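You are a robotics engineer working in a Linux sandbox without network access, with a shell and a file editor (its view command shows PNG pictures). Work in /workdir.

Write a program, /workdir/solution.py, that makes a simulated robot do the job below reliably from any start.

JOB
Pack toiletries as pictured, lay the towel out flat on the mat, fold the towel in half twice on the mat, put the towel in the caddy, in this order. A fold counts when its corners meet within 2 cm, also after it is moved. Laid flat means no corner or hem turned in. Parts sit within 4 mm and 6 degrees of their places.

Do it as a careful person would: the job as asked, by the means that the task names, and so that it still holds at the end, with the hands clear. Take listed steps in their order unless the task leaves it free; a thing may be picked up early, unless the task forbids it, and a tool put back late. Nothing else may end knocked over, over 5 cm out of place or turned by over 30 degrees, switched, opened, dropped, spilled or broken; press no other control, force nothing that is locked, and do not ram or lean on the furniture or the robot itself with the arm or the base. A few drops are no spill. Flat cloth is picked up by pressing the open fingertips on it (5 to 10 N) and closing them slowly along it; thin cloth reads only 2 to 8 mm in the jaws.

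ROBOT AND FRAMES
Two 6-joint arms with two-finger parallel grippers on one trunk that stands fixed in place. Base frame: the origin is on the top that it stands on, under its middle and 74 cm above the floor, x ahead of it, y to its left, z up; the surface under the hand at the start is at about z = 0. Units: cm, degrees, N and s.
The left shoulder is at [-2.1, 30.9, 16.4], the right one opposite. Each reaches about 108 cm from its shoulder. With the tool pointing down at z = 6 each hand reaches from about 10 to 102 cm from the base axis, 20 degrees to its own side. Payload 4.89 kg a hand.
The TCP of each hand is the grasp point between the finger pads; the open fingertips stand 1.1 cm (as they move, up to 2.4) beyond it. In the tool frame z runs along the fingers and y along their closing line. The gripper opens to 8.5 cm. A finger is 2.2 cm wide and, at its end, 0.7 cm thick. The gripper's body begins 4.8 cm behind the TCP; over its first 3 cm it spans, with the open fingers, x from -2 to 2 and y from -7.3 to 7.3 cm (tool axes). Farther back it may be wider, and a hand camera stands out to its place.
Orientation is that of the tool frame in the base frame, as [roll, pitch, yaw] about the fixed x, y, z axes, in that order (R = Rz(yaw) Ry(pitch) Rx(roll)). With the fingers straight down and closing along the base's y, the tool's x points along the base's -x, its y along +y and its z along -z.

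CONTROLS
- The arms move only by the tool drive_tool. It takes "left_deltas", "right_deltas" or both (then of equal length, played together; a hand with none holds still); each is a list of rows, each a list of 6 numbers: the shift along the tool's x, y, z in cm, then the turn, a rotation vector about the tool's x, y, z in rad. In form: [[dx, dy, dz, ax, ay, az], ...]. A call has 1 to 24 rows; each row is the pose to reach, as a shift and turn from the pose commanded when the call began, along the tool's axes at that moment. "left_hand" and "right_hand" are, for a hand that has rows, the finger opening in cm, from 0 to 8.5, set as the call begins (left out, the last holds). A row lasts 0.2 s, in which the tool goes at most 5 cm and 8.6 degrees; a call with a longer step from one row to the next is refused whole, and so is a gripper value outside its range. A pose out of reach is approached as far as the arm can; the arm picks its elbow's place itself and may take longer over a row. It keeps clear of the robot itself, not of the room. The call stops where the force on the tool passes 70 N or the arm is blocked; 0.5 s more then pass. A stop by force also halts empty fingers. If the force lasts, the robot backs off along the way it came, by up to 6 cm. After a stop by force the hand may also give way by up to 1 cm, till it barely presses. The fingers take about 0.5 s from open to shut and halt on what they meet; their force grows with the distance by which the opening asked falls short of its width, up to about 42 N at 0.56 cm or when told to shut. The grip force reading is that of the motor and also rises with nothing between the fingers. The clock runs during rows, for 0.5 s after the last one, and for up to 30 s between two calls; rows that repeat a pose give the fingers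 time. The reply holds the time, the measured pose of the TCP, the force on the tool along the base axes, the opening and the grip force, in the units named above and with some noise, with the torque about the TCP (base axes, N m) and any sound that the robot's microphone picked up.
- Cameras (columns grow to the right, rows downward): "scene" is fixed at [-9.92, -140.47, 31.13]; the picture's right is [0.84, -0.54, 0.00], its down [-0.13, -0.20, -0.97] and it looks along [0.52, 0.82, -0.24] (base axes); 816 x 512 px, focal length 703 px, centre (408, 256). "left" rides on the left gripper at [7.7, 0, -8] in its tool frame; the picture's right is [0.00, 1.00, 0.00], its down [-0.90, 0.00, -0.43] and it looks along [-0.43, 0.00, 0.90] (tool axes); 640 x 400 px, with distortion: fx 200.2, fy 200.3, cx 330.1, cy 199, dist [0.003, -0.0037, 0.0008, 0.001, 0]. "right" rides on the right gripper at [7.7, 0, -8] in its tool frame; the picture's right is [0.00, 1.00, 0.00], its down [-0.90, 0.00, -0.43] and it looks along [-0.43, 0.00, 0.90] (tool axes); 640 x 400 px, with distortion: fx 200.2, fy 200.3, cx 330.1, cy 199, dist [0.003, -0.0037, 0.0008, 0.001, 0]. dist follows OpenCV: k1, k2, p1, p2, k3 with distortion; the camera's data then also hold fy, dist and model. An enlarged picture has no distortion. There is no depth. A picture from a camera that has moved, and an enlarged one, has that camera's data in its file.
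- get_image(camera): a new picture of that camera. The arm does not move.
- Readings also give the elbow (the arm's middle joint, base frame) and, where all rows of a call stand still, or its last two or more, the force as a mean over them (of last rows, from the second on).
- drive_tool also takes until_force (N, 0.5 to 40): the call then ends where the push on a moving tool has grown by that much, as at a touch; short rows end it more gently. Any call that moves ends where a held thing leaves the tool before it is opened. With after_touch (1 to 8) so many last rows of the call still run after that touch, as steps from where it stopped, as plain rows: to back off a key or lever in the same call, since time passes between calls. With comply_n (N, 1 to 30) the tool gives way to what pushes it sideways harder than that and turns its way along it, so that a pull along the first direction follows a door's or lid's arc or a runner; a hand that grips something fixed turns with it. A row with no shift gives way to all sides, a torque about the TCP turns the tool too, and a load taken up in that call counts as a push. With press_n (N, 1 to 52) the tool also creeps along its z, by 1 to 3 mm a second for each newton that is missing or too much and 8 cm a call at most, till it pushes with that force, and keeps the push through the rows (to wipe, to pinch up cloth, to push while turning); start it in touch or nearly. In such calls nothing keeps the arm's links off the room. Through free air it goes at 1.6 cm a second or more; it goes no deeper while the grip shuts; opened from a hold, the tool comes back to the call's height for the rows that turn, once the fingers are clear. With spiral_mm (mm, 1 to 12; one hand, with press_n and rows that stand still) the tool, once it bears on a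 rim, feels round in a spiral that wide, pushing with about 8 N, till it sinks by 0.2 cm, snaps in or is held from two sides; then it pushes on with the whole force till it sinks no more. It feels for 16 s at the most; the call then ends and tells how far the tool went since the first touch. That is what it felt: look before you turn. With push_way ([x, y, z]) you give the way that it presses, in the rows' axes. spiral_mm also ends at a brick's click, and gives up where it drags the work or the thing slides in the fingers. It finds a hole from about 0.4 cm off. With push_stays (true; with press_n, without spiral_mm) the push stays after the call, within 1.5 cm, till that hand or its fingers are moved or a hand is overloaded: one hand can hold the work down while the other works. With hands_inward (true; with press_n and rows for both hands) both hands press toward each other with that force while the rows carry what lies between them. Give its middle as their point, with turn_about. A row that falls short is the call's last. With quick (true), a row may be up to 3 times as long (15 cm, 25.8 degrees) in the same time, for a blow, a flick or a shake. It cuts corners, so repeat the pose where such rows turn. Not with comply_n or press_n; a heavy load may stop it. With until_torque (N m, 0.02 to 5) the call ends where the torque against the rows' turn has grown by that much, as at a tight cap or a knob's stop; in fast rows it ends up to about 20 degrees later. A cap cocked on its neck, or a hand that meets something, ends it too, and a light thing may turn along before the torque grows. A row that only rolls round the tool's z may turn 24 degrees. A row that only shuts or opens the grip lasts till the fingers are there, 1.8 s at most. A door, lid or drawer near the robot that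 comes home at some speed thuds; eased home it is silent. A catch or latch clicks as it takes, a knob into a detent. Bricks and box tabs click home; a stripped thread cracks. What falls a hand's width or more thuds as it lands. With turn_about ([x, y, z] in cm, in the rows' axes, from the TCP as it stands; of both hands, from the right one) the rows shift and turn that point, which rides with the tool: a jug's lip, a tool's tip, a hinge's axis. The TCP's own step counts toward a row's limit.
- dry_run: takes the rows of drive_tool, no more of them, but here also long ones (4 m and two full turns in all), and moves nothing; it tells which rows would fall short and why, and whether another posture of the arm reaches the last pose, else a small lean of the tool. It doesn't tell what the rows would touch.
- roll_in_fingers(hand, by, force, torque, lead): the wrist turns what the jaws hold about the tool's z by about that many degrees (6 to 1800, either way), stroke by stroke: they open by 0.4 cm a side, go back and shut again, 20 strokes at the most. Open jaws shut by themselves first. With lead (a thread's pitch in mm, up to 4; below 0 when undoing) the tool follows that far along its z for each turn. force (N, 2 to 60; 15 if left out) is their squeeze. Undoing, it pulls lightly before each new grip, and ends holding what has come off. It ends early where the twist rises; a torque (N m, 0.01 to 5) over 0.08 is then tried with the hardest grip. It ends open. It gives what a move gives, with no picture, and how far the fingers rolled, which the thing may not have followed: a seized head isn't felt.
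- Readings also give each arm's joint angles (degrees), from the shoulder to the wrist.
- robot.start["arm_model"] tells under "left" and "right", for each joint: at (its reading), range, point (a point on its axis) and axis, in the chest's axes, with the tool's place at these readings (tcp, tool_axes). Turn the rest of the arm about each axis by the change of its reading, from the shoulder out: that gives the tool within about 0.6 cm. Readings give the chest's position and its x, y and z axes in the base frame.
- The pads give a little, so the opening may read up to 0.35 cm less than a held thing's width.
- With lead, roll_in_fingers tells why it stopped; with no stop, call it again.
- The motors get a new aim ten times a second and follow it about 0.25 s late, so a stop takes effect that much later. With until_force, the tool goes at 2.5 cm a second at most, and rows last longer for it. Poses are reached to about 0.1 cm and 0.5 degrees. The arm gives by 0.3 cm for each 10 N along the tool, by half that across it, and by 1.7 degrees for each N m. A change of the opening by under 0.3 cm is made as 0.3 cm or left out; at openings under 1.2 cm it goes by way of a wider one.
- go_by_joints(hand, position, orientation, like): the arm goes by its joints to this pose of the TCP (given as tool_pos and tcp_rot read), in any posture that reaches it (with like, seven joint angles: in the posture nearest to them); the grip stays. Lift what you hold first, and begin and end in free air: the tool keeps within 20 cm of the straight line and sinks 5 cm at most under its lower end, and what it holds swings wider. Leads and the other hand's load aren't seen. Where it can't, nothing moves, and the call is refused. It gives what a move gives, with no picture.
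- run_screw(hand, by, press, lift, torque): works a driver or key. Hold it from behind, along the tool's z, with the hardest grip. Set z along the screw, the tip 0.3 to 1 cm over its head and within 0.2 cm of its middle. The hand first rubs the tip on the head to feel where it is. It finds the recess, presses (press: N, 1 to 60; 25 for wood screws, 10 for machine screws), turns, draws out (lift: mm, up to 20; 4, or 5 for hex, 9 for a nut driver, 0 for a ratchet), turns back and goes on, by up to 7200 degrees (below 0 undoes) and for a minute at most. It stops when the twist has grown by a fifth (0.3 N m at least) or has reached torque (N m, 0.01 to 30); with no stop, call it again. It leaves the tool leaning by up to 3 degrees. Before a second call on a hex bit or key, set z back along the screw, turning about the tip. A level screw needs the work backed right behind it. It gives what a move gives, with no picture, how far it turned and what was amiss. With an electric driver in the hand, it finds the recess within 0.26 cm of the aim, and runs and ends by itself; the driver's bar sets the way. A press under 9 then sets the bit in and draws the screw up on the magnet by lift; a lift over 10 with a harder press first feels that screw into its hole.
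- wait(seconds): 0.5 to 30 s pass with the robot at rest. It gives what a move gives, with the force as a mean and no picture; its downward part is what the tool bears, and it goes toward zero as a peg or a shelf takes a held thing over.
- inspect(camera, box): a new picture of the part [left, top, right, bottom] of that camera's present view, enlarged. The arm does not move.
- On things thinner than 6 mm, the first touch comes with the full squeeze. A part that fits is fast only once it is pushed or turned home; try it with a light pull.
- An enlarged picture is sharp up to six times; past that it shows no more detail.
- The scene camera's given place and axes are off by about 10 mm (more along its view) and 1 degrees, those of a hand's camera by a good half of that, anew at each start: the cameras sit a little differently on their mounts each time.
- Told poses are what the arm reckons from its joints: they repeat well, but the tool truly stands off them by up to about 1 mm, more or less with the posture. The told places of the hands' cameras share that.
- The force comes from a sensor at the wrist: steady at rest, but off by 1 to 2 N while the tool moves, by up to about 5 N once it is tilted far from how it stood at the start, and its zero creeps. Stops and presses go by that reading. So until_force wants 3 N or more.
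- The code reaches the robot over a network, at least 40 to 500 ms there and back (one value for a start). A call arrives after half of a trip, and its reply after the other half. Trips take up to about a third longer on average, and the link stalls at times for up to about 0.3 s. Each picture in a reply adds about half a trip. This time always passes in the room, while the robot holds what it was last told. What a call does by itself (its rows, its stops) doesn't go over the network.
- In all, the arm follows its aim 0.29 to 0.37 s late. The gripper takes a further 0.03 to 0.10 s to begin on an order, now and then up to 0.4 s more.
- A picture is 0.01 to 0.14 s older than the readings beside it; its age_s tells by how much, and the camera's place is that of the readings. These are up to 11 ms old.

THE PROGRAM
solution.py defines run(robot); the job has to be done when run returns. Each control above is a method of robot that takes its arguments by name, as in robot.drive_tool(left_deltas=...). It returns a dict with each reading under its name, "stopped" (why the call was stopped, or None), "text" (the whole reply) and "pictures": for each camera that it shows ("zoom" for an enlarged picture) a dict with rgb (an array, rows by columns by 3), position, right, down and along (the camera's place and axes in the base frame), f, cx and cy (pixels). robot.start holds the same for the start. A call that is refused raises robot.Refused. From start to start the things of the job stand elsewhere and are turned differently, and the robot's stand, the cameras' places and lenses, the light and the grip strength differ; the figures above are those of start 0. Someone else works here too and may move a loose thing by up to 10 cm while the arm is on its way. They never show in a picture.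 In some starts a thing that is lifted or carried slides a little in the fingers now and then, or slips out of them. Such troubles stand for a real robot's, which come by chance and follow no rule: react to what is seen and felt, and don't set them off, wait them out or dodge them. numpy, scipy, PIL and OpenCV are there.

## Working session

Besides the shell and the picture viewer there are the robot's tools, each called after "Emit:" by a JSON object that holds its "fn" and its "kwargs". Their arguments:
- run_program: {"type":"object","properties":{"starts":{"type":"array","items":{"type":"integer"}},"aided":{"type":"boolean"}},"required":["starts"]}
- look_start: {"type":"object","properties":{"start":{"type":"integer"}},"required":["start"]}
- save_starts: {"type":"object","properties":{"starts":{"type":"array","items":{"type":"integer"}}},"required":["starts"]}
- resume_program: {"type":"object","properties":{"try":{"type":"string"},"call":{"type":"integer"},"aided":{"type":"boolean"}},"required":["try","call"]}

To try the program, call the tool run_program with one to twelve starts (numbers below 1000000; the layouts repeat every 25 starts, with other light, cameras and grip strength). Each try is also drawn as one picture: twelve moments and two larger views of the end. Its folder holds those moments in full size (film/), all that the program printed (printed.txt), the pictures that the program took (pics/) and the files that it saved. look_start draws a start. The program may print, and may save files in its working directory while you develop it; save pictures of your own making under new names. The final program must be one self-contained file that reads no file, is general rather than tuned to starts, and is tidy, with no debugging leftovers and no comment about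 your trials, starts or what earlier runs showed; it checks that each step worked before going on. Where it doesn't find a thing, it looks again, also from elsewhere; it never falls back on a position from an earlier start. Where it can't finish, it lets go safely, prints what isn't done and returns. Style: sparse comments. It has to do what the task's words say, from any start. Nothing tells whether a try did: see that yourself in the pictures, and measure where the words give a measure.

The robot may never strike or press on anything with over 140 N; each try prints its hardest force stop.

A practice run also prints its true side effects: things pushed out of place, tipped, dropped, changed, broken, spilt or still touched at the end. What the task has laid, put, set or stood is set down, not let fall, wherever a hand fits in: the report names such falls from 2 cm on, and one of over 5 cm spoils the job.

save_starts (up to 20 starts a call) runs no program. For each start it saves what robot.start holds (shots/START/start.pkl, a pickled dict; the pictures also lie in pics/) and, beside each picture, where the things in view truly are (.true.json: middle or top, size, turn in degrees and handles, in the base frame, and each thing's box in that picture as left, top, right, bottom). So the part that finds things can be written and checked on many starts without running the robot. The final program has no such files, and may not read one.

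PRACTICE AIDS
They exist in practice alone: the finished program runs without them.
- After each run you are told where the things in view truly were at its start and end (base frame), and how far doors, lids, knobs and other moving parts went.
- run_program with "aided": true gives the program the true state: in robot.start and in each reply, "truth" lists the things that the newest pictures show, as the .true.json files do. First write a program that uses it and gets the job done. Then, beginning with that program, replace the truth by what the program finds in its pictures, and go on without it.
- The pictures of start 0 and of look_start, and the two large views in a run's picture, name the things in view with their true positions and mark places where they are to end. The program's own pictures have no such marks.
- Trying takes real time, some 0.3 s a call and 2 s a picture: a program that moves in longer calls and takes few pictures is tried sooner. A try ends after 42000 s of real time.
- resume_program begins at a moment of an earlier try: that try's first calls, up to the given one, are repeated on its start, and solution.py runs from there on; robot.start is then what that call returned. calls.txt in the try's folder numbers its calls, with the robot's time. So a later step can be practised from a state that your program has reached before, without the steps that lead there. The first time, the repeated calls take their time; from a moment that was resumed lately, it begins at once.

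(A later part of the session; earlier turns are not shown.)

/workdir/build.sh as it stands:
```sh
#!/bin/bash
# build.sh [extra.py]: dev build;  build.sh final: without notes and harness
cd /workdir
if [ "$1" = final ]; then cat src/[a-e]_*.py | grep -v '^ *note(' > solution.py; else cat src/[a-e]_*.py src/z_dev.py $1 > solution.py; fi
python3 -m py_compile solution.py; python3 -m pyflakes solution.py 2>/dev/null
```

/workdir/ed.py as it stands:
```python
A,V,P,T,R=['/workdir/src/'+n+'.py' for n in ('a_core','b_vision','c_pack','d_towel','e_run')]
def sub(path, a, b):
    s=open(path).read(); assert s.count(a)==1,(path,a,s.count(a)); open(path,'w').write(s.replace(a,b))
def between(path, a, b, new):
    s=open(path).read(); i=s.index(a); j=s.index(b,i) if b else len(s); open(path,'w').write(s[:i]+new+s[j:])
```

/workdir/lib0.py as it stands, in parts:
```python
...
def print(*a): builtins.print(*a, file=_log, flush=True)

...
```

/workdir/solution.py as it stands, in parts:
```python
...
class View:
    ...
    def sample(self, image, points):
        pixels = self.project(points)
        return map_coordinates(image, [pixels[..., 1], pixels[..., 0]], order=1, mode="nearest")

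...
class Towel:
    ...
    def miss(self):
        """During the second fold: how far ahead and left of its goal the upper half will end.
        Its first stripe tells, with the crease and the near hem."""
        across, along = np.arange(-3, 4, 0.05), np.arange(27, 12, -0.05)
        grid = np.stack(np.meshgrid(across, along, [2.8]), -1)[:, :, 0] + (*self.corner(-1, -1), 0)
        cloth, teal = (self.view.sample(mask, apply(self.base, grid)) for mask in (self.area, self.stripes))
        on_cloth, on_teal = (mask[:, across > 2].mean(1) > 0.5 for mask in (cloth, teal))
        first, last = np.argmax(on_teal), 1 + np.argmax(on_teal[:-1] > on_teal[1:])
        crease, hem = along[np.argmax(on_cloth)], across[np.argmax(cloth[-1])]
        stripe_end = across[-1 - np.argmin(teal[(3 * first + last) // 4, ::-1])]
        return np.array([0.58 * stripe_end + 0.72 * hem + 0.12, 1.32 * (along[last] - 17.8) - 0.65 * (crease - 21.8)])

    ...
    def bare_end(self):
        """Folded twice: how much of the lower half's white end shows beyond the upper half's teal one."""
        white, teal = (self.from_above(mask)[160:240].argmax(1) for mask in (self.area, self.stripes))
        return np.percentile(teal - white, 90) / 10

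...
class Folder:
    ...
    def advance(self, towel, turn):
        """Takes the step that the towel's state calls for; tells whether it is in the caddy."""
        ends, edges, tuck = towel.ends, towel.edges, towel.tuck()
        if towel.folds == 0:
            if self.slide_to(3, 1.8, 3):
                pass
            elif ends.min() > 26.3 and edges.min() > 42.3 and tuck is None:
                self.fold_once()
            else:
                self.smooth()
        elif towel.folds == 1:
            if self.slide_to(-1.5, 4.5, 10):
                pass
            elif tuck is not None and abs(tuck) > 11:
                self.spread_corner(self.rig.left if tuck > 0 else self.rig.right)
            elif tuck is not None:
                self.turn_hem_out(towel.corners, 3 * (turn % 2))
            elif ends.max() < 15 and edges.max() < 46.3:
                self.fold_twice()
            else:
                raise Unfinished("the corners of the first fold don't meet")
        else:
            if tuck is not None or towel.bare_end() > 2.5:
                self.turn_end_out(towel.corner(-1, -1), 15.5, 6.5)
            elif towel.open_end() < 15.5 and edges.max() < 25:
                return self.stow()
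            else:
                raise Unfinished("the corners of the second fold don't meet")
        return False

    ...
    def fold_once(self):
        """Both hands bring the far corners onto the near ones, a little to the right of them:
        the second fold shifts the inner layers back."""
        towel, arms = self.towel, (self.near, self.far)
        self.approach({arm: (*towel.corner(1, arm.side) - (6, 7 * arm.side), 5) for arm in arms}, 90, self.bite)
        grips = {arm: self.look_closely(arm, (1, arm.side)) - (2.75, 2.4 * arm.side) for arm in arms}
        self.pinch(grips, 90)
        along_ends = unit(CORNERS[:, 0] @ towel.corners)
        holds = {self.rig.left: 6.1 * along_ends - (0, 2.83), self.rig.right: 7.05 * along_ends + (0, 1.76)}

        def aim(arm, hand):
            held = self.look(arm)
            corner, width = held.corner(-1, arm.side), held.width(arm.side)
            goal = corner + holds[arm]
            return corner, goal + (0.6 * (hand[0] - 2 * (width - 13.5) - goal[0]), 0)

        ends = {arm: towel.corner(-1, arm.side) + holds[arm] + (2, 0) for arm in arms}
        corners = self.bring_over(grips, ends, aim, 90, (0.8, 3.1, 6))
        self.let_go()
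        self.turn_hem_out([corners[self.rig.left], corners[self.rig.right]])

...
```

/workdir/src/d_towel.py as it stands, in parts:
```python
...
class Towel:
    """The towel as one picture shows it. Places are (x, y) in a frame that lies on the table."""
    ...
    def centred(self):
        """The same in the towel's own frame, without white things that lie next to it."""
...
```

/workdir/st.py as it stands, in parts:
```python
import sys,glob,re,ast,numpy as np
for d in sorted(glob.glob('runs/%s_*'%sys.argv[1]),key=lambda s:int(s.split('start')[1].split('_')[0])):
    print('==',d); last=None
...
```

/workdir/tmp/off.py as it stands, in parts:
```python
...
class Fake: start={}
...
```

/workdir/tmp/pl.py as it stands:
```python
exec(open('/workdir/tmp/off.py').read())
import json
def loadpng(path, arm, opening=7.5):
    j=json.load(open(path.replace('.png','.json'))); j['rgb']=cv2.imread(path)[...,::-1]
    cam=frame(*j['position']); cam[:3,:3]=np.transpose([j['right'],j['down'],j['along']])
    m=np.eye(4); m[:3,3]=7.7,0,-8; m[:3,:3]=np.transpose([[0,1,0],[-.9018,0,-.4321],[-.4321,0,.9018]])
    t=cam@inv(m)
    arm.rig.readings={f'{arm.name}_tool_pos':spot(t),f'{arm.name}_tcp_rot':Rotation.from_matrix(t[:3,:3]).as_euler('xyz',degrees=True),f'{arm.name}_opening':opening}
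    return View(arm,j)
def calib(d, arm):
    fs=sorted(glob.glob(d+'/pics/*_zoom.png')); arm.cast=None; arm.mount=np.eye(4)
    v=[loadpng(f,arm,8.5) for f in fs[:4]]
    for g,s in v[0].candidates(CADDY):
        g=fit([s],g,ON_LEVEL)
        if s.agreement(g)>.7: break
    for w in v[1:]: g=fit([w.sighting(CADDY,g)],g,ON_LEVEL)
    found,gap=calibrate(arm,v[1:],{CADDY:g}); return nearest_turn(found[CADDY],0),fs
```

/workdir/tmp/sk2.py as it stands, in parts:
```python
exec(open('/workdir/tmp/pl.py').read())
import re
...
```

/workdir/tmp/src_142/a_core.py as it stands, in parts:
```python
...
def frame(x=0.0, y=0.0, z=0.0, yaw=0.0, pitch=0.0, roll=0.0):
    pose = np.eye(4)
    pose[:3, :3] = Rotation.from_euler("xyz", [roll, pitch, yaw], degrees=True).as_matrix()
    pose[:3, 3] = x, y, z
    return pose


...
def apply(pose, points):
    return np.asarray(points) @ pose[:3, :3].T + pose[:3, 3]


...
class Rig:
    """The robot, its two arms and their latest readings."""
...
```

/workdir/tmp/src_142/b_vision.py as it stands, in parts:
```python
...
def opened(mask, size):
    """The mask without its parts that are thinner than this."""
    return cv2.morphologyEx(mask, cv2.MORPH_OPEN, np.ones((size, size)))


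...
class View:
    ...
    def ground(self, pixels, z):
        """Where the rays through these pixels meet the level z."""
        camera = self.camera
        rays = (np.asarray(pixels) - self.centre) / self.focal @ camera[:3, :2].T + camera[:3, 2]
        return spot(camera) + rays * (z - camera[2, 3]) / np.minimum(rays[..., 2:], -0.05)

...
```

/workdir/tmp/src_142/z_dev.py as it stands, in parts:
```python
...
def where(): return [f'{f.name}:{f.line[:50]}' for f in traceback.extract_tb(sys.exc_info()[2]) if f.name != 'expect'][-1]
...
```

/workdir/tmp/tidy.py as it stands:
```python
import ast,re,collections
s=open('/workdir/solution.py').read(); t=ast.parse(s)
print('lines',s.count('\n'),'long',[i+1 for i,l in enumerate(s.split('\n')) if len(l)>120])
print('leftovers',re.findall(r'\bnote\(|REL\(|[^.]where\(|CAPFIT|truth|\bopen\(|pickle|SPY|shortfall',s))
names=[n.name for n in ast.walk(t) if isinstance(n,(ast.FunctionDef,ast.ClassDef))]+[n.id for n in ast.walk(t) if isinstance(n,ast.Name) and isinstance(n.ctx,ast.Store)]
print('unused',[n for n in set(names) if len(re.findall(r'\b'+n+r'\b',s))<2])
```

View /workdir/tmp/m.jpg

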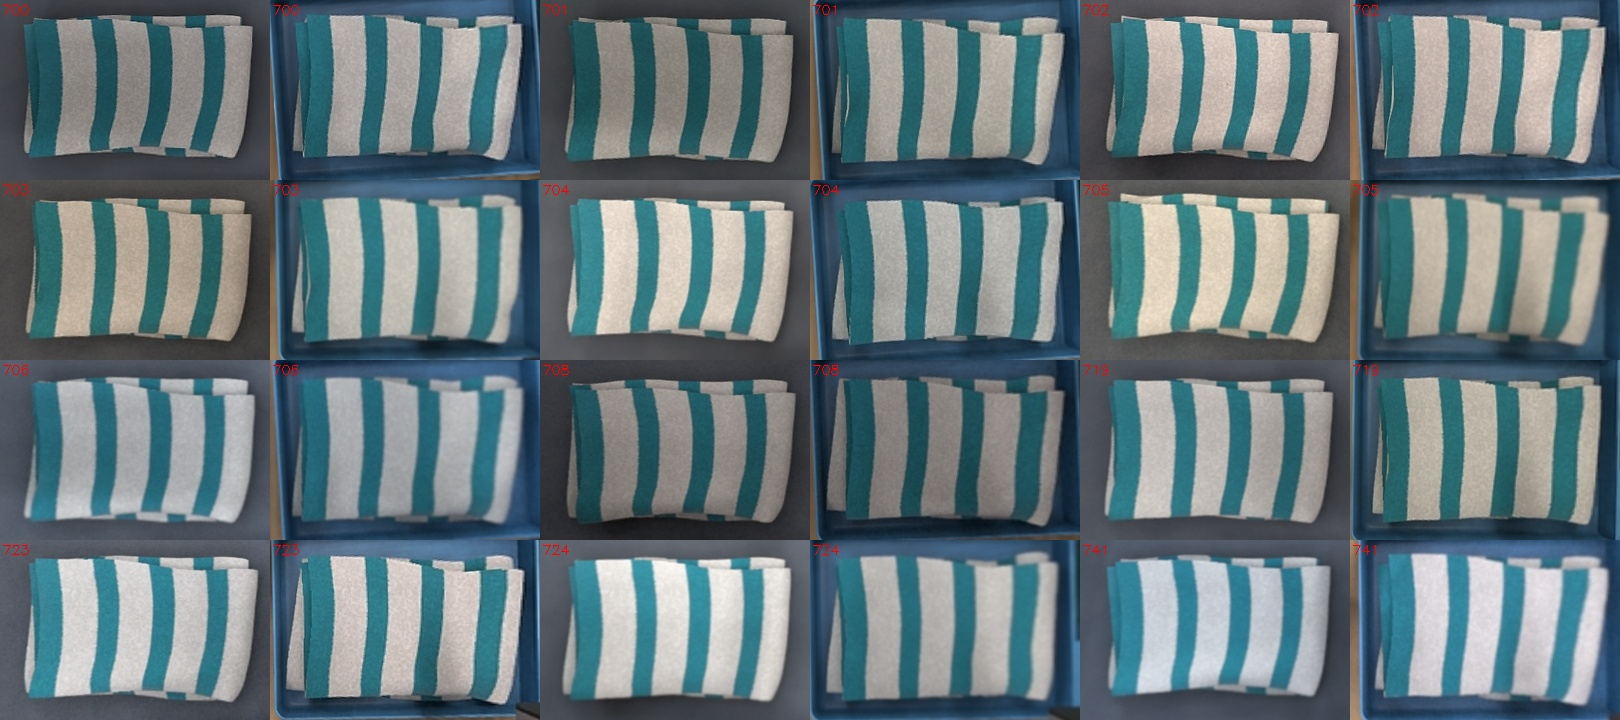

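```bash
cd /workdir && cat > tmp/cs.py <<'EOF'
exec(open('/workdir/tmp/pl.py').read())
rig=Rig(Fake()); ims=[]; out=[]
for d in sorted(glob.glob('runs/%s_*'%sys.argv[1])):
    _,fs=calib(d,rig.right); v=loadpng(fs[-3],rig.right); t=Towel(v,frame(30,v.told[1,3],0,-90)).centred()
    def pts(m,h): px=np.argwhere(m)[:,::-1]; return px,apply(inv(t.base),v.ground(px,h))[:,:2]
    tp,te=pts(opened(t.stripes,2),2.0); i=np.argmax(te@(1,-1)); tc=te[i]
    wp,wh=pts(opened((v.saturation<.42).astype(np.uint8),2),1.05); k=(wh[:,1]<tc[1]+.3)&(wh[:,1]>tc[1]-2.4)&(abs(wh[:,0]-tc[0]+1.5)<2)
    j=np.argmax(np.where(k,wh@(1,-1),-99)); g=tc-wh[j]; out.append('%s (%.1f %.1f)=%.1f'%(d[-3:],*g,norm(g)))
    x,y=tp[i]; im=cv2.resize(v.rgb[y-40:y+15,x-20:x+50,::-1].astype(np.uint8),None,fx=3,fy=3,interpolation=cv2.INTER_CUBIC)
    for p in (tp[i],wp[j]): cv2.circle(im,tuple(int(u) for u in (p-(x-20,y-40))*3+1),3,(0,0,255),1)
    cv2.putText(im,d[-3:],(2,14),0,.45,(0,0,255),1); ims.append(im)
print(*out,sep='; ')
while len(ims)%6: ims.append(ims[0]*0)
cv2.imwrite('tmp/m.jpg',np.vstack([np.hstack(ims[i:i+6]) for i in range(0,len(ims),6)]))
EOF
python3 tmp/cs.py 142
```

```text
700 (0.3 1.4)=1.4; 701 (-0.5 2.3)=2.4; 702 (0.6 1.6)=1.7; 703 (-0.5 1.2)=1.3; 704 (0.1 2.0)=2.0; 705 (-0.3 0.5)=0.6; 706 (-0.4 2.4)=2.4; 708 (0.6 2.4)=2.5; 719 (-0.5 1.4)=1.5; 723 (-0.4 1.9)=1.9; 724 (-0.4 1.6)=1.7; 741 (0.5 1.5)=1.5
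```

View /workdir/tmp/m.jpg

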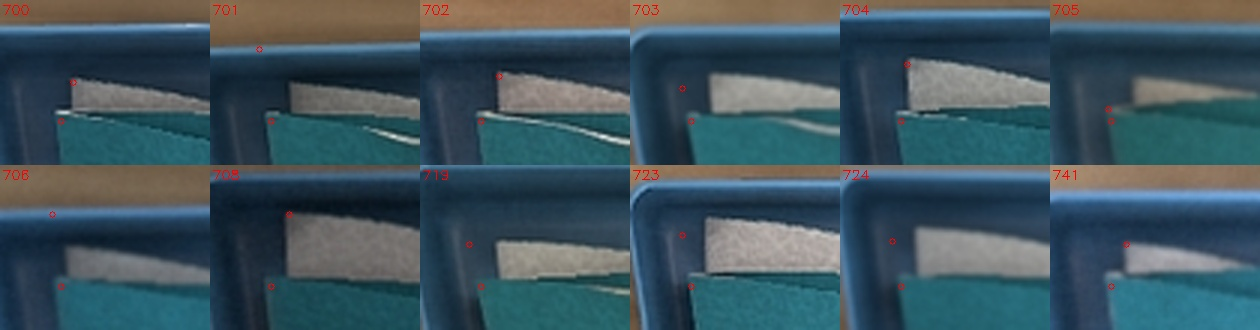

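```bash
cd /workdir && for d in runs/119_start{302,319,322} runs/107_start{305,314,316,320}; do echo "${d:5} $(grep 'REL' $d/log.txt | sed -E 's/  # REL //; s/ =.*//; s/\)\(.*\)\(/)(/; s/pinched [0-9.]+/pin/' | tr '\n' ' ')"; done
```

```text
119_start302 seen (-0.1 0.4)(0.6 -1.2) pin (-0.2 0.4)(0.6 -1.2) led 0.35 (-0.4 0.4)(0.7 -1.1) led 1 (-0.1 -0.2)(0.8 -1.2) seen (0.0 -0.2)(0.7 -1.4) seen (-0.1 -0.3)(0.7 -1.4) seen (-0.2 -0.2)(0.8 -1.3) 
119_start319 seen (0.2 0.4)(0.9 -0.7) seen (0.0 0.5)(0.8 -0.7) pin (0.1 0.5)(0.9 -0.7) led 0.35 (0.1 0.1)(0.7 -0.7) led 1 (1.4 -0.9)(1.7 -1.2) seen (1.2 -1.4)(1.4 -1.6) seen (1.3 -1.3)(1.6 -1.4) 
119_start322 seen (-0.2 -0.2)(0.6 -1.2) pin (-0.2 -0.1)(0.6 -1.2) led 0.35 (-0.3 -0.2)(0.6 -1.2) led 1 (0.2 -0.7)(1.0 -1.1) seen (0.1 -0.7)(0.8 -1.3) seen (0.2 -0.6)(0.9 -1.2) 
107_start305 seen (-0.5 0.4)(-0.1 -0.6) seen (-0.5 0.6)(-0.2 -0.6) pin (-0.5 0.7)(-0.2 -0.6) led 0.35 (-0.8 0.9)(-0.4 -0.3) led 1 (-0.6 0.1)(-0.0 -0.7) seen (-0.5 0.3)(-0.0 -0.7) seen (-0.6 0.2)(0.0 -0.7) seen (-0.7 0.2)(-0.1 -0.7) 
107_start314 seen (0.0 0.5)(-0.1 -1.0) pin (0.0 0.5)(-0.2 -1.0) led 0.35 (-0.3 0.6)(-0.2 -0.8) led 1 (-0.1 -0.0)(-0.1 -0.8) seen (-0.1 -0.1)(-0.0 -0.7) seen (-0.0 -0.1)(0.1 -0.9) 
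107_start316 seen (-0.4 0.1)(0.0 -0.9) seen (-0.4 0.1)(0.1 -0.9) pin (-0.4 0.2)(0.1 -0.9) led 0.35 (-0.7 0.4)(-0.0 -0.7) led 1 (-0.4 -0.5)(0.3 -1.1) seen (-0.4 -0.4)(0.2 -1.1) seen (-0.5 -0.4)(0.1 -1.1) 
107_start320 seen (0.4 0.1)(0.2 -0.8) pin (0.4 0.4)(0.2 -0.7) led 0.35 (0.2 0.3)(0.2 -0.6) led 1 (0.3 -0.3)(0.3 -0.9) seen (0.3 -0.5)(0.2 -1.1) seen (0.1 -0.3)(0.3 -1.1) 
```

```bash
cd /workdir && cat > tmp/e.py <<'EOF'
from ed import *
sub(T,'along_ends - (0, 2.83)','along_ends - (0, 3.1)')
sub(T,'along_ends + (0, 1.76)','along_ends + (0, 1.52)')
sub(T,'0.72 * hem + 0.12, 1.32 * (along[last] - 17.8) - 0.65 * (crease - 21.8)','0.72 * hem + 0.33, 1.32 * (along[last] - 17.8) - 0.65 * (crease - 21.7)')
sub(T,'towel.bare_end() > 2.5','towel.bare_end() > 2.8')
EOF
PYTHONPATH=. python3 tmp/e.py; ./build.sh final; python3 tmp/tidy.py; cp solution.py tmp/final_143.py; rm -rf tmp/src_143; cp -r src tmp/src_143
cat > tmp/cs.py <<'EOF'
# cs.py RUN: the open end in the caddy from above, 1 cm grid through the teal crease-side corner
exec(open('/workdir/tmp/pl.py').read())
rig=Rig(Fake()); ims=[]
for d in sorted(glob.glob('runs/%s_*'%sys.argv[1])):
    _,fs=calib(d,rig.right); v=loadpng(fs[-3],rig.right); t=Towel(v,frame(30,v.told[1,3],0,-90)).centred()
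    te=apply(inv(t.base),v.ground(np.argwhere(opened(t.stripes,3))[:,::-1],2.0))[:,:2]; tc=te[np.argmax(te@(1,-1))]+(.08,-.12)
    g=np.stack(np.meshgrid(np.arange(1.5,-15.5,-.04),np.arange(-3,2.5,.04),[1.05]),-1)[:,:,0]+(*tc,0)
    im=np.stack([v.sample(v.rgb[...,c],apply(t.base,g)) for c in (2,1,0)],-1).astype(np.uint8).copy()
    for r in (25,50): cv2.circle(im,(37,75),r,(0,0,255),1)
    cv2.putText(im,d[-3:],(380,14),0,.5,(0,255,255),1); ims.append(im)
while len(ims)%3: ims.append(ims[0]*0)
cv2.imwrite('tmp/m.jpg',np.vstack([np.hstack(ims[i:i+3]) for i in range(0,len(ims),3)]))
EOF
```

```text
lines 1414 long []
leftovers ['gwhere(', 'gwhere(']
unused []
```

Emit:
{"fn": "run_program", "kwargs": {"starts": [730,766,733,748,729,749,707,709,710,711,712,713]}}

```text
start 730: the program ran to its end; ended at 519 s after 230 calls; force stops 0; side effects: none; picture: runs/143_start730/film.png
truly, at the start (base frame, cm): caddy middle [36.5, -41.8, 1.6], turned -90.0 degrees; soap dish middle [31.5, -18.5, 1.3], turned -90.0 degrees; pink soap middle [40.0, -18.5, 1.6], turned -85.0 degrees; travel shampoo middle [46.0, -26.6, 5.1], turned 0.0 degrees; soap dish lid middle [48.3, -18.5, 1.5], turned -90.0 degrees; shampoo cap middle [35.0, -26.6, 1.3], turned 90.0 degrees; towel middle [32.9, 29.8, 0.4], its own corners [[20.6, 53.6, 0.5], [17.4, 9.7, 0.5], [44.8, 6.7, 0.4], [47.3, 49.8, 0.4]], 100% lying open; mat top [38.5, 17.0, 0.2], turned -90.0 degrees; caddy top [31.8, -41.8, 0.4], turned -90.0 degrees; caddy leaflet middle [64.7, -31.9, 13.3], turned -90.0 degrees; white toiletry tray middle [40.0, -21.0, 0.6], turned -90.0 degrees
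truly, at the end (base frame, cm): caddy middle [36.5, -41.9, 1.6], turned -90.0 degrees; soap dish middle [49.2, -38.0, 1.3], turned -90.0 degrees; pink soap middle [49.1, -38.1, 2.0], turned -90.0 degrees; travel shampoo middle [49.3, -47.6, 5.1], turned -90.0 degrees; soap dish lid middle [49.2, -38.0, 2.6], turned -90.0 degrees; shampoo cap middle [49.3, -47.6, 9.5], turned 92.0 degrees; towel middle [31.9, -42.2, 1.7], its own corners [[21.7, -35.3, 2.5], [22.3, -35.5, 0.7], [22.0, -35.5, 1.4], [21.4, -35.7, 2.0]], 26% lying open; caddy top [31.8, -41.9, 0.4], turned -90.0 degrees; mosquito trap middle [47.0, 54.5, 6.8], turned -90.0 degrees; caddy leaflet middle [64.7, -31.9, 13.3], turned -90.0 degrees; yellow lead middle [22.5, 60.3, 0.2]; charging chart middle [63.9, 89.0, 18.7], turned -90.0 degrees; white toiletry tray middle [40.0, -21.0, 0.6], turned -90.0 degrees

start 766: the program ran to its end; ended at 550 s after 266 calls; force stops 0; side effects: none; picture: runs/143_start766/film.png
truly, at the start (base frame, cm): caddy middle [36.0, -41.6, 1.6], turned -90.0 degrees; soap dish middle [31.5, -18.5, 1.3], turned -90.0 degrees; pink soap middle [40.0, -18.5, 1.6], turned -85.0 degrees; travel shampoo middle [46.0, -26.6, 5.1], turned 0.0 degrees; soap dish lid middle [48.3, -18.5, 1.5], turned -90.0 degrees; shampoo cap middle [35.0, -26.6, 1.3], turned 90.0 degrees; towel middle [38.4, 29.2, 0.4], its own corners [[26.7, 53.2, 0.3], [22.6, 9.3, 0.4], [50.0, 5.8, 0.4], [53.2, 49.7, 0.9]], 100% lying open; mat top [38.5, 17.0, 0.2], turned -90.0 degrees; caddy top [31.3, -41.6, 0.4], turned -90.0 degrees; caddy leaflet middle [64.6, -32.0, 13.3], turned -90.0 degrees; white toiletry tray middle [40.0, -21.0, 0.6], turned -90.0 degrees
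truly, at the end (base frame, cm): caddy middle [36.1, -41.7, 1.6], turned -90.0 degrees; soap dish middle [48.9, -37.9, 1.3], turned -91.0 degrees; pink soap middle [48.8, -38.0, 2.0], turned -91.0 degrees; travel shampoo middle [48.8, -47.5, 5.1], turned -90.0 degrees; soap dish lid middle [48.9, -37.9, 2.7], turned -91.0 degrees; shampoo cap middle [48.8, -47.5, 9.5], turned 90.0 degrees; towel middle [31.4, -41.9, 1.6], its own corners [[21.9, -35.0, 2.4], [22.1, -34.9, 0.7], [21.0, -34.9, 1.3], [21.1, -35.4, 1.8]], 28% lying open; mat top [38.5, 17.0, 0.2], turned -90.0 degrees; caddy top [31.4, -41.7, 0.4], turned -90.0 degrees; emergency lantern middle [47.3, 66.4, 7.5], turned -90.0 degrees; mosquito trap middle [47.0, 54.5, 6.8], turned -90.0 degrees; wifi router middle [48.1, 77.8, 7.3], turned -90.0 degrees; caddy leaflet middle [64.6, -32.0, 13.3], turned -90.0 degrees; green lead middle [32.0, 63.8, 0.2]; green small plug middle [34.2, 78.5, 0.5], turned 0.0 degrees; charging chart middle [63.8, 89.0, 18.7], turned -90.0 degrees

start 733: the program ran to its end; ended at 524 s after 213 calls; force stops 0; side effects: none; picture: runs/143_start733/film.png
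truly, at the start (base frame, cm): caddy middle [31.1, -61.9, 1.6], turned -94.0 degrees; soap dish middle [31.5, -38.5, 1.3], turned -90.0 degrees; pink soap middle [40.0, -38.5, 1.6], turned -85.0 degrees; travel shampoo middle [46.0, -46.6, 5.1], turned 0.0 degrees; soap dish lid middle [48.3, -38.5, 1.5], turned -90.0 degrees; shampoo cap middle [35.0, -46.6, 1.3], turned 90.0 degrees; towel middle [37.8, 10.8, 0.5], its own corners [[23.0, 33.2, 1.0], [25.0, -10.7, 0.4], [52.3, -10.6, 0.4], [48.9, 29.9, 1.5]], 99% lying open; mat top [38.5, -3.0, 0.2], turned -90.0 degrees; caddy top [26.4, -61.5, 0.4], turned -94.0 degrees
truly, at the end (base frame, cm): caddy middle [31.0, -61.9, 1.6], turned -95.0 degrees; soap dish middle [44.1, -59.1, 1.3], turned -95.0 degrees; pink soap middle [44.0, -59.2, 2.0], turned -94.0 degrees; travel shampoo middle [43.2, -68.7, 5.1], turned -95.0 degrees; soap dish lid middle [44.1, -59.1, 2.6], turned -95.0 degrees; shampoo cap middle [43.2, -68.7, 9.5], turned 85.0 degrees; towel middle [25.7, -62.2, 1.6], its own corners [[17.2, -54.2, 2.5], [17.2, -54.0, 0.7], [16.5, -53.8, 1.3], [16.0, -54.7, 2.1]], 27% lying open; mat top [38.5, -3.0, 0.2], turned -90.0 degrees; caddy top [26.3, -61.6, 0.4], turned -95.0 degrees; emergency lantern middle [47.3, 46.4, 7.5], turned -90.0 degrees; wifi router middle [48.1, 57.8, 7.3], turned -90.0 degrees; mosquito trap middle [47.0, 34.5, 6.8], turned -90.0 degrees; green lead middle [32.0, 43.8, 0.2]; yellow lead middle [22.5, 40.3, 0.2]; caddy leaflet middle [64.6, -52.0, 13.3], turned -90.0 degrees; charging chart middle [63.8, 69.0, 18.7], turned -90.0 degrees

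start 748: the program ran to its end; ended at 460 s after 218 calls; force stops 0; side effects: none; picture: runs/143_start748/film.png
truly, at the start (base frame, cm): caddy middle [36.0, -43.1, 1.6], turned -91.0 degrees; soap dish middle [31.5, -18.5, 1.3], turned -90.0 degrees; pink soap middle [40.0, -18.5, 1.6], turned -85.0 degrees; travel shampoo middle [46.0, -26.6, 5.1], turned 0.0 degrees; soap dish lid middle [48.3, -18.5, 1.5], turned -90.0 degrees; shampoo cap middle [35.0, -26.6, 1.3], turned 90.0 degrees; towel middle [33.5, 29.6, 0.4], its own corners [[16.9, 50.6, 0.4], [22.3, 6.8, 0.4], [49.8, 9.3, 0.4], [43.9, 52.7, 0.1]], 100% lying open; mat top [38.5, 17.0, 0.2], turned -90.0 degrees; caddy top [31.3, -43.0, 0.4], turned -91.0 degrees; caddy leaflet middle [64.6, -32.0, 13.3], turned -90.0 degrees; white toiletry tray middle [40.0, -21.0, 0.6], turned -90.0 degrees
truly, at the end (base frame, cm): caddy middle [36.0, -43.1, 1.6], turned -91.0 degrees; soap dish middle [48.9, -39.5, 1.3], turned -91.0 degrees; pink soap middle [48.9, -39.6, 2.0], turned -91.0 degrees; travel shampoo middle [48.7, -49.0, 5.1], turned -91.0 degrees; soap dish lid middle [48.9, -39.5, 2.6], turned -91.0 degrees; shampoo cap middle [48.7, -49.0, 9.5], turned 88.0 degrees; towel middle [31.4, -43.6, 1.6], its own corners [[21.7, -36.4, 2.4], [22.5, -36.4, 0.7], [21.6, -36.3, 1.2], [21.0, -36.6, 1.7]], 27% lying open; mat top [38.5, 17.0, 0.2], turned -90.0 degrees; caddy top [31.3, -43.0, 0.4], turned -91.0 degrees; emergency lantern middle [47.3, 66.4, 7.5], turned -90.0 degrees; wifi router middle [48.1, 77.8, 7.3], turned -90.0 degrees; mosquito trap middle [46.7, 53.8, 6.8], turned -85.0 degrees; green lead middle [32.0, 63.8, 0.2]; caddy leaflet middle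 [64.6, -32.0, 13.3], turned -90.0 degrees; charging chart middle [63.8, 89.0, 18.7], turned -90.0 degrees; white toiletry tray middle [40.0, -21.0, 0.6], turned -90.0 degrees

start 729: the program ran to its end; ended at 442 s after 213 calls; force stops 0; side effects: none; picture: runs/143_start729/film.png
truly, at the start (base frame, cm): caddy middle [35.3, -51.2, 1.6], turned -92.0 degrees; soap dish middle [31.5, -28.5, 1.3], turned -90.0 degrees; pink soap middle [40.0, -28.5, 1.6], turned -85.0 degrees; travel shampoo middle [46.0, -36.6, 5.1], turned 0.0 degrees; soap dish lid middle [48.3, -28.5, 1.5], turned -90.0 degrees; shampoo cap middle [35.0, -36.6, 1.3], turned 90.0 degrees; towel middle [33.2, 20.2, 0.4], its own corners [[20.4, 43.8, 0.5], [18.2, -0.3, 0.4], [45.7, -2.5, 0.4], [47.0, 40.6, 0.1]], 100% lying open; mat top [38.5, 7.0, 0.2], turned -90.0 degrees; caddy top [30.6, -51.0, 0.4], turned -92.0 degrees; caddy leaflet middle [64.6, -42.0, 13.3], turned -90.0 degrees; white toiletry tray middle [40.0, -31.0, 0.6], turned -90.0 degrees
truly, at the end (base frame, cm): caddy middle [35.4, -51.2, 1.6], turned -92.0 degrees; soap dish middle [48.3, -47.9, 1.3], turned -92.0 degrees; pink soap middle [48.3, -47.9, 2.0], turned -92.0 degrees; travel shampoo middle [47.9, -57.4, 5.1], turned -92.0 degrees; soap dish lid middle [48.3, -47.9, 2.6], turned -92.0 degrees; shampoo cap middle [47.9, -57.4, 9.5], turned 88.0 degrees; towel middle [30.9, -51.3, 1.6], its own corners [[21.4, -43.7, 2.4], [21.9, -43.7, 0.7], [21.6, -43.9, 1.3], [20.1, -44.5, 1.7]], 27% lying open; mat top [38.5, 7.0, 0.2], turned -90.0 degrees; caddy top [30.7, -51.0, 0.4], turned -92.0 degrees; emergency lantern middle [47.3, 56.4, 7.5], turned -90.0 degrees; mosquito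 trap middle [46.8, 44.5, 6.8], turned -91.0 degrees; wifi router middle [48.1, 67.8, 7.3], turned -90.0 degrees; caddy leaflet middle [64.6, -42.0, 13.3], turned -90.0 degrees; green lead middle [32.0, 53.8, 0.2]; yellow lead middle [22.5, 50.3, 0.2]; charging chart middle [63.8, 79.0, 18.7], turned -90.0 degrees

start 749: the program ran to its end; ended at 544 s after 238 calls; force stops 0; side effects: none; picture: runs/143_start749/film.png
truly, at the start (base frame, cm): caddy middle [34.4, -61.9, 1.6], turned -93.0 degrees; soap dish middle [29.7, -38.5, 1.3], turned -90.0 degrees; pink soap middle [38.2, -38.5, 1.6], turned -85.0 degrees; travel shampoo middle [44.3, -46.5, 5.1], turned 0.0 degrees; soap dish lid middle [46.5, -38.4, 1.5], turned -90.0 degrees; shampoo cap middle [33.3, -46.6, 1.3], turned 90.0 degrees; towel middle [37.8, 11.1, 0.5], its own corners [[23.9, 33.9, 0.9], [24.3, -10.3, 0.4], [51.9, -10.5, 0.4], [49.6, 30.0, 0.4]], 100% lying open; mat top [38.5, -3.0, 0.2], turned -90.0 degrees; caddy top [29.7, -61.7, 0.4], turned -93.0 degrees; white toiletry tray middle [38.2, -41.0, 0.6], turned -90.0 degrees; caddy leaflet middle [64.6, -52.0, 13.3], turned -90.0 degrees
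truly, at the end (base frame, cm): caddy middle [34.4, -62.0, 1.6], turned -94.0 degrees; soap dish middle [47.4, -59.0, 1.3], turned -94.0 degrees; pink soap middle [47.3, -59.0, 2.0], turned -94.0 degrees; travel shampoo middle [46.7, -68.6, 5.1], turned -94.0 degrees; soap dish lid middle [47.4, -59.0, 2.6], turned -94.0 degrees; shampoo cap middle [46.7, -68.6, 9.5], turned 87.0 degrees; towel middle [29.9, -62.6, 1.7], its own corners [[21.0, -54.6, 2.6], [21.9, -54.7, 0.7], [20.8, -54.5, 1.1], [20.5, -54.7, 1.7]], 27% lying open; mat top [38.5, -3.0, 0.2], turned -90.0 degrees; caddy top [29.7, -61.7, 0.4], turned -94.0 degrees; emergency lantern middle [47.3, 46.4, 7.5], turned -90.0 degrees; mosquito trap middle [46.8, 34.3, 6.8], turned -88.0 degrees; wifi router middle [48.1, 57.8, 7.3], turned -90.0 degrees; green lead middle [32.0, 43.8, 0.2]; caddy leaflet middle [64.6, -52.0, 13.3], turned -90.0 degrees; green small plug middle [34.2, 58.5, 0.5], turned 0.0 degrees; green wide plug middle [29.8, 58.7, 0.5], turned 0.0 degrees

start 707: the program ran to its end; ended at 428 s after 209 calls; force stops 0; side effects: none; picture: runs/143_start707/film.png
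truly, at the start (base frame, cm): caddy middle [36.3, -43.6, 1.6], turned -89.0 degrees; soap dish middle [28.3, -19.3, 1.3], turned -95.0 degrees; pink soap middle [36.8, -20.0, 1.6], turned -90.0 degrees; travel shampoo middle [42.1, -28.5, 5.1], turned -5.0 degrees; soap dish lid middle [45.0, -20.6, 1.5], turned -95.0 degrees; shampoo cap middle [31.1, -27.6, 1.3], turned 85.0 degrees; towel middle [36.8, 28.9, 0.4], its own corners [[23.5, 52.1, 1.0], [22.3, 8.1, 0.4], [49.8, 6.3, 0.4], [50.6, 49.8, 0.5]], 100% lying open; mat top [38.5, 17.0, 0.2], turned -90.0 degrees; caddy top [31.6, -43.6, 0.4], turned -89.0 degrees; caddy leaflet middle [64.6, -32.0, 13.3], turned -90.0 degrees; white toiletry tray middle [36.6, -22.5, 0.6], turned -95.0 degrees; light switch rocker middle [73.5, -65.0, 45.3], turned to 7.0 degrees (shut -7.0, open 7.0)
truly, at the end (base frame, cm): caddy middle [36.4, -43.5, 1.6], turned -89.0 degrees; soap dish middle [49.1, -39.6, 1.3], turned -89.0 degrees; pink soap middle [49.2, -39.6, 2.0], turned -89.0 degrees; travel shampoo middle [49.3, -49.0, 5.1], turned -89.0 degrees; soap dish lid middle [49.1, -39.6, 2.6], turned -89.0 degrees; shampoo cap middle [49.3, -49.0, 9.5], turned 81.0 degrees; towel middle [31.8, -43.4, 1.6], its own corners [[22.0, -36.7, 2.4], [22.4, -36.6, 0.7], [22.0, -36.3, 1.3], [20.7, -37.2, 1.7]], 26% lying open; mat top [38.5, 17.0, 0.2], turned -90.0 degrees; caddy top [31.7, -43.6, 0.4], turned -89.0 degrees; emergency lantern middle [47.3, 66.4, 7.5], turned -90.0 degrees; light switch rocker middle [73.5, -65.0, 45.3], turned to 7.0 degrees (shut -7.0, open 7.0); mosquito trap middle [47.0, 54.5, 6.8], turned -90.0 degrees; wifi router middle [48.1, 77.8, 7.3], turned -90.0 degrees; green lead middle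 [32.0, 63.8, 0.2]; caddy leaflet middle [64.6, -32.0, 13.3], turned -90.0 degrees; yellow wide plug middle [20.3, 74.1, 0.5], turned 0.0 degrees
truly, parts that move: light switch rocker turns from -7 (shut) to 7 (open) degrees: 7 at the start, 7 to 7 on the way, 7 at the end

start 709: the program ran to its end; ended at 467 s after 225 calls; force stops 0; side effects: none; picture: runs/143_start709/film.png
truly, at the start (base frame, cm): caddy middle [33.4, -92.8, 1.6], turned -93.0 degrees; soap dish middle [28.5, -68.5, 1.3], turned -91.0 degrees; pink soap middle [37.0, -68.7, 1.6], turned -86.0 degrees; travel shampoo middle [42.8, -76.9, 5.1], turned -1.0 degrees; soap dish lid middle [45.3, -68.9, 1.5], turned -91.0 degrees; shampoo cap middle [31.8, -76.7, 1.3], turned 89.0 degrees; towel middle [42.1, -21.4, 0.4], its own corners [[27.9, 1.2, 0.3], [28.6, -43.0, 0.4], [56.2, -43.2, 0.4], [54.9, 0.8, 0.8]], 100% lying open; mat top [38.5, -33.0, 0.2], turned -90.0 degrees; caddy top [28.7, -92.5, 0.4], turned -93.0 degrees; mosquito trap middle [46.7, 4.7, 6.8], turned -93.0 degrees; emergency lantern middle [47.3, 16.4, 7.5], turned -90.0 degrees; white toiletry tray middle [37.0, -71.2, 0.6], turned -91.0 degrees; green lead middle [32.0, 13.8, 0.2]; yellow lead middle [22.5, 10.3, 0.2]; wifi router middle [48.1, 27.8, 7.3], turned -90.0 degrees
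truly, at the end (base frame, cm): caddy middle [33.4, -92.8, 1.6], turned -93.0 degrees; soap dish middle [46.4, -89.8, 1.3], turned -93.0 degrees; pink soap middle [46.3, -89.8, 2.0], turned -94.0 degrees; travel shampoo middle [45.7, -99.4, 5.1], turned -93.0 degrees; soap dish lid middle [46.4, -89.8, 2.6], turned -93.0 degrees; shampoo cap middle [45.7, -99.4, 9.5], turned 73.0 degrees; towel middle [28.7, -93.1, 1.6], its own corners [[19.1, -85.7, 2.3], [19.4, -86.3, 0.7], [18.8, -86.1, 1.2], [18.4, -86.2, 1.8]], 27% lying open; mat top [38.5, -33.0, 0.2], turned -90.0 degrees; caddy top [28.7, -92.6, 0.4], turned -93.0 degrees; charging chart middle [63.9, 39.0, 18.7], turned -90.0 degrees; battery pack middle [47.1, 61.2, 6.9], turned -90.0 degrees; wifi router middle [48.1, 27.8, 7.3], turned -90.0 degrees; caddy leaflet middle [64.3, -81.9, 13.3], turned -90.0 degrees; green small plug middle [34.2, 28.5, 0.5], turned 0.0 degrees; green wide plug middle [29.8, 28.7, 0.5], turned 0.0 degrees; yellow small plug middle [24.7, 24.2, 0.6], turned 0.0 degrees

start 710: the program ran to its end; ended at 477 s after 230 calls; force stops 0; side effects: none; picture: runs/143_start710/film.png
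truly, at the start (base frame, cm): caddy middle [33.9, -93.4, 1.6], turned -89.0 degrees; soap dish middle [32.1, -69.2, 1.3], turned -90.0 degrees; pink soap middle [40.6, -69.3, 1.6], turned -85.0 degrees; travel shampoo middle [46.6, -77.4, 5.1], turned 0.0 degrees; soap dish lid middle [48.9, -69.3, 1.5], turned -90.0 degrees; shampoo cap middle [35.6, -77.4, 1.3], turned 90.0 degrees; towel middle [31.8, -20.9, 0.4], its own corners [[19.0, 2.7, 0.6], [16.7, -41.3, 0.4], [44.2, -43.8, 0.4], [46.3, -0.2, 0.3]], 100% lying open; mat top [38.5, -33.0, 0.2], turned -90.0 degrees; caddy top [29.2, -93.5, 0.4], turned -89.0 degrees; mosquito trap middle [47.0, 4.5, 6.8], turned -90.0 degrees; emergency lantern middle [47.3, 16.4, 7.5], turned -90.0 degrees; green lead middle [32.0, 13.8, 0.2]; white toiletry tray middle [40.6, -71.8, 0.6], turned -90.0 degrees; wifi router middle [48.1, 27.8, 7.3], turned -90.0 degrees; yellow lead middle [22.5, 10.3, 0.2]; green small plug middle [34.2, 28.5, 0.5], turned 0.0 degrees
truly, at the end (base frame, cm): caddy middle [33.9, -93.5, 1.6], turned -90.0 degrees; soap dish middle [46.7, -89.6, 1.3], turned -90.0 degrees; travel shampoo middle [46.6, -99.2, 5.1], turned -90.0 degrees; soap dish lid middle [46.7, -89.6, 2.6], turned -90.0 degrees; shampoo cap middle [46.6, -99.2, 9.5], turned 90.0 degrees; towel middle [29.3, -94.7, 1.6], its own corners [[20.1, -87.8, 2.4], [20.2, -87.7, 0.7], [19.2, -87.7, 1.3], [19.0, -88.0, 1.8]], 27% lying open; mat top [38.5, -33.0, 0.2], turned -90.0 degrees; caddy top [29.2, -93.6, 0.4], turned -90.0 degrees; charging chart middle [63.9, 39.0, 18.7], turned -90.0 degrees; battery pack middle [47.1, 61.2, 6.9], turned -90.0 degrees; caddy leaflet middle [64.6, -82.0, 13.3], turned -90.0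 degrees; wifi router middle [48.1, 27.8, 7.3], turned -90.0 degrees; green small plug middle [34.2, 28.5, 0.5], turned 0.0 degrees; green wide plug middle [29.8, 28.7, 0.5], turned 0.0 degrees; yellow small plug middle [24.7, 24.2, 0.6], turned 0.0 degrees; emergency lantern middle [47.3, 16.4, 7.5], turned -90.0 degrees

start 711: the program ran to its end; ended at 504 s after 224 calls; force stops 0; side effects: none; picture: runs/143_start711/film.png
truly, at the start (base frame, cm): caddy middle [36.2, -42.0, 1.6], turned -91.0 degrees; soap dish middle [31.5, -18.5, 1.3], turned -90.0 degrees; pink soap middle [40.0, -18.5, 1.6], turned -85.0 degrees; travel shampoo middle [46.0, -26.6, 5.1], turned 0.0 degrees; soap dish lid middle [48.3, -18.5, 1.5], turned -90.0 degrees; shampoo cap middle [35.0, -26.6, 1.3], turned 90.0 degrees; towel middle [39.2, 30.2, 0.4], its own corners [[28.8, 53.8, 0.6], [22.9, 10.6, 0.4], [50.3, 6.9, 0.4], [54.8, 50.3, 0.9]], 100% lying open; mat top [38.5, 17.0, 0.2], turned -90.0 degrees; caddy top [31.5, -41.9, 0.4], turned -91.0 degrees; caddy leaflet middle [64.6, -32.0, 13.3], turned -90.0 degrees; white toiletry tray middle [40.0, -21.0, 0.6], turned -90.0 degrees
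truly, at the end (base frame, cm): caddy middle [36.2, -42.0, 1.6], turned -91.0 degrees; soap dish middle [49.0, -38.4, 1.3], turned -91.0 degrees; pink soap middle [49.0, -38.4, 2.0], turned -91.0 degrees; travel shampoo middle [48.9, -47.9, 5.1], turned -91.0 degrees; soap dish lid middle [49.0, -38.4, 2.6], turned -91.0 degrees; shampoo cap middle [48.9, -47.9, 9.5], turned 88.0 degrees; towel middle [31.8, -42.4, 1.7], its own corners [[22.2, -35.1, 2.4], [22.5, -35.3, 0.7], [22.1, -35.1, 1.3], [21.5, -35.5, 1.8]], 27% lying open; mat top [38.5, 17.0, 0.2], turned -90.0 degrees; caddy top [31.5, -41.9, 0.4], turned -91.0 degrees; emergency lantern middle [47.3, 66.4, 7.5], turned -90.0 degrees; light switch rocker middle [73.5, -65.0, 45.3], turned to 7.0 degrees (shut -7.0, open 7.0); mosquito trap middle [47.0, 54.7, 6.8], turned -90.0 degrees; caddy leaflet middle [64.6, -32.0, 13.3], turned -90.0 degrees; green lead middle [32.0, 63.8, 0.2]; yellow lead middle [22.5, 60.3, 0.2]; charging chart middle [63.9, 89.0, 18.7], turned -90.0 degrees
truly, parts that move: light switch rocker turns from -7 (shut) to 7 (open) degrees: 7 at the start, 7 to 7 on the way, 7 at the end

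start 712: the program ran to its end; ended at 450 s after 217 calls; force stops 0; side effects: none; picture: runs/143_start712/film.png
truly, at the start (base frame, cm): caddy middle [36.4, -41.8, 1.6], turned -88.0 degrees; soap dish middle [30.2, -18.6, 1.3], turned -90.0 degrees; pink soap middle [38.7, -18.6, 1.6], turned -85.0 degrees; travel shampoo middle [44.7, -26.7, 5.1], turned 0.0 degrees; soap dish lid middle [47.0, -18.6, 1.5], turned -90.0 degrees; shampoo cap middle [33.7, -26.7, 1.3], turned 90.0 degrees; towel middle [33.6, 30.9, 0.4], its own corners [[20.7, 54.5, 0.3], [18.6, 10.4, 0.4], [46.0, 8.0, 0.4], [47.7, 51.7, 0.2]], 100% lying open; mat top [38.5, 17.0, 0.2], turned -90.0 degrees; caddy top [31.7, -42.0, 0.4], turned -88.0 degrees; caddy leaflet middle [64.6, -32.0, 13.3], turned -90.0 degrees; white toiletry tray middle [38.7, -21.1, 0.6], turned -90.0 degrees
truly, at the end (base frame, cm): caddy middle [36.5, -41.8, 1.6], turned -88.0 degrees; soap dish middle [49.1, -37.5, 1.3], turned -88.0 degrees; pink soap middle [49.1, -37.5, 2.0], turned -88.0 degrees; travel shampoo middle [49.5, -47.0, 5.1], turned -88.0 degrees; soap dish lid middle [49.1, -37.5, 2.6], turned -88.0 degrees; shampoo cap middle [49.5, -47.0, 9.5], turned 92.0 degrees; towel middle [32.1, -42.9, 1.6], its own corners [[22.7, -36.1, 2.5], [23.0, -35.8, 0.7], [21.8, -35.7, 1.3], [21.6, -36.2, 1.9]], 27% lying open; mat top [38.5, 17.0, 0.2], turned -90.0 degrees; caddy top [31.8, -42.0, 0.4], turned -88.0 degrees; emergency lantern middle [47.3, 66.4, 7.5], turned -90.0 degrees; mosquito trap middle [46.2, 55.3, 6.8], turned -93.0 degrees; caddy leaflet middle [64.6, -32.0, 13.3], turned -90.0 degrees; green lead middle [32.0, 63.8, 0.2]; charging chart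 middle [63.9, 89.0, 18.7], turned -90.0 degrees; white toiletry tray middle [38.7, -21.1, 0.6], turned -90.0 degrees

start 713: the program ran to its end; ended at 475 s after 215 calls; force stops 0; side effects: none; picture: runs/143_start713/film.png
truly, at the start (base frame, cm): caddy middle [34.4, -92.1, 1.6], turned -85.0 degrees; soap dish middle [31.5, -68.5, 1.3], turned -90.0 degrees; pink soap middle [40.0, -68.5, 1.6], turned -85.0 degrees; travel shampoo middle [46.0, -76.6, 5.1], turned 0.0 degrees; soap dish lid middle [48.3, -68.5, 1.5], turned -90.0 degrees; shampoo cap middle [35.0, -76.6, 1.3], turned 90.0 degrees; towel middle [31.7, -20.2, 0.4], its own corners [[19.1, 2.9, 0.6], [17.1, -41.0, 0.4], [44.6, -42.6, 0.4], [45.1, 0.7, 0.1]], 100% lying open; mat top [38.5, -33.0, 0.2], turned -90.0 degrees; caddy top [29.7, -92.5, 0.4], turned -85.0 degrees; mosquito trap middle [47.0, 4.6, 6.9], turned -89.0 degrees; emergency lantern middle [47.3, 16.4, 7.5], turned -90.0 degrees; green lead middle [32.0, 13.8, 0.2]; yellow lead middle [22.5, 10.3, 0.2]; white toiletry tray middle [40.0, -71.0, 0.6], turned -90.0 degrees; wifi router middle [48.1, 27.8, 7.3], turned -90.0 degrees
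truly, at the end (base frame, cm): caddy middle [34.5, -92.3, 1.6], turned -86.0 degrees; soap dish middle [46.9, -87.5, 1.3], turned -86.0 degrees; pink soap middle [46.9, -87.5, 2.0], turned -86.0 degrees; travel shampoo middle [47.6, -97.0, 5.1], turned -86.0 degrees; soap dish lid middle [46.9, -87.5, 2.6], turned -86.0 degrees; shampoo cap middle [47.6, -97.0, 9.5], turned 95.0 degrees; towel middle [29.6, -93.7, 1.6], its own corners [[19.8, -87.2, 2.4], [19.5, -87.7, 0.7], [18.5, -87.8, 1.3], [18.9, -88.0, 1.8]], 27% lying open; mat top [38.5, -33.0, 0.2], turned -90.0 degrees; caddy top [29.8, -92.6, 0.4], turned -86.0 degrees; caddy leaflet middle [64.6, -82.0, 13.3], turned -90.0 degrees; charging chart middle [63.9, 39.0, 18.7], turned -90.0 degrees; wifi router middle [48.1, 27.8, 7.3], turned -90.0 degrees; green small plug middle [34.2, 28.5, 0.5], turned 0.0 degrees; green wide plug middle [29.8, 28.7, 0.5], turned 0.0 degrees; yellow small plug middle [24.7, 24.2, 0.6], turned 0.0 degrees; emergency lantern middle [47.3, 16.4, 7.5], turned -90.0 degrees
```

```bash
cd /workdir && cat runs/143_*/printed.txt | head -5; python3 tmp/cs.py 143
```

```text
(no output)
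```

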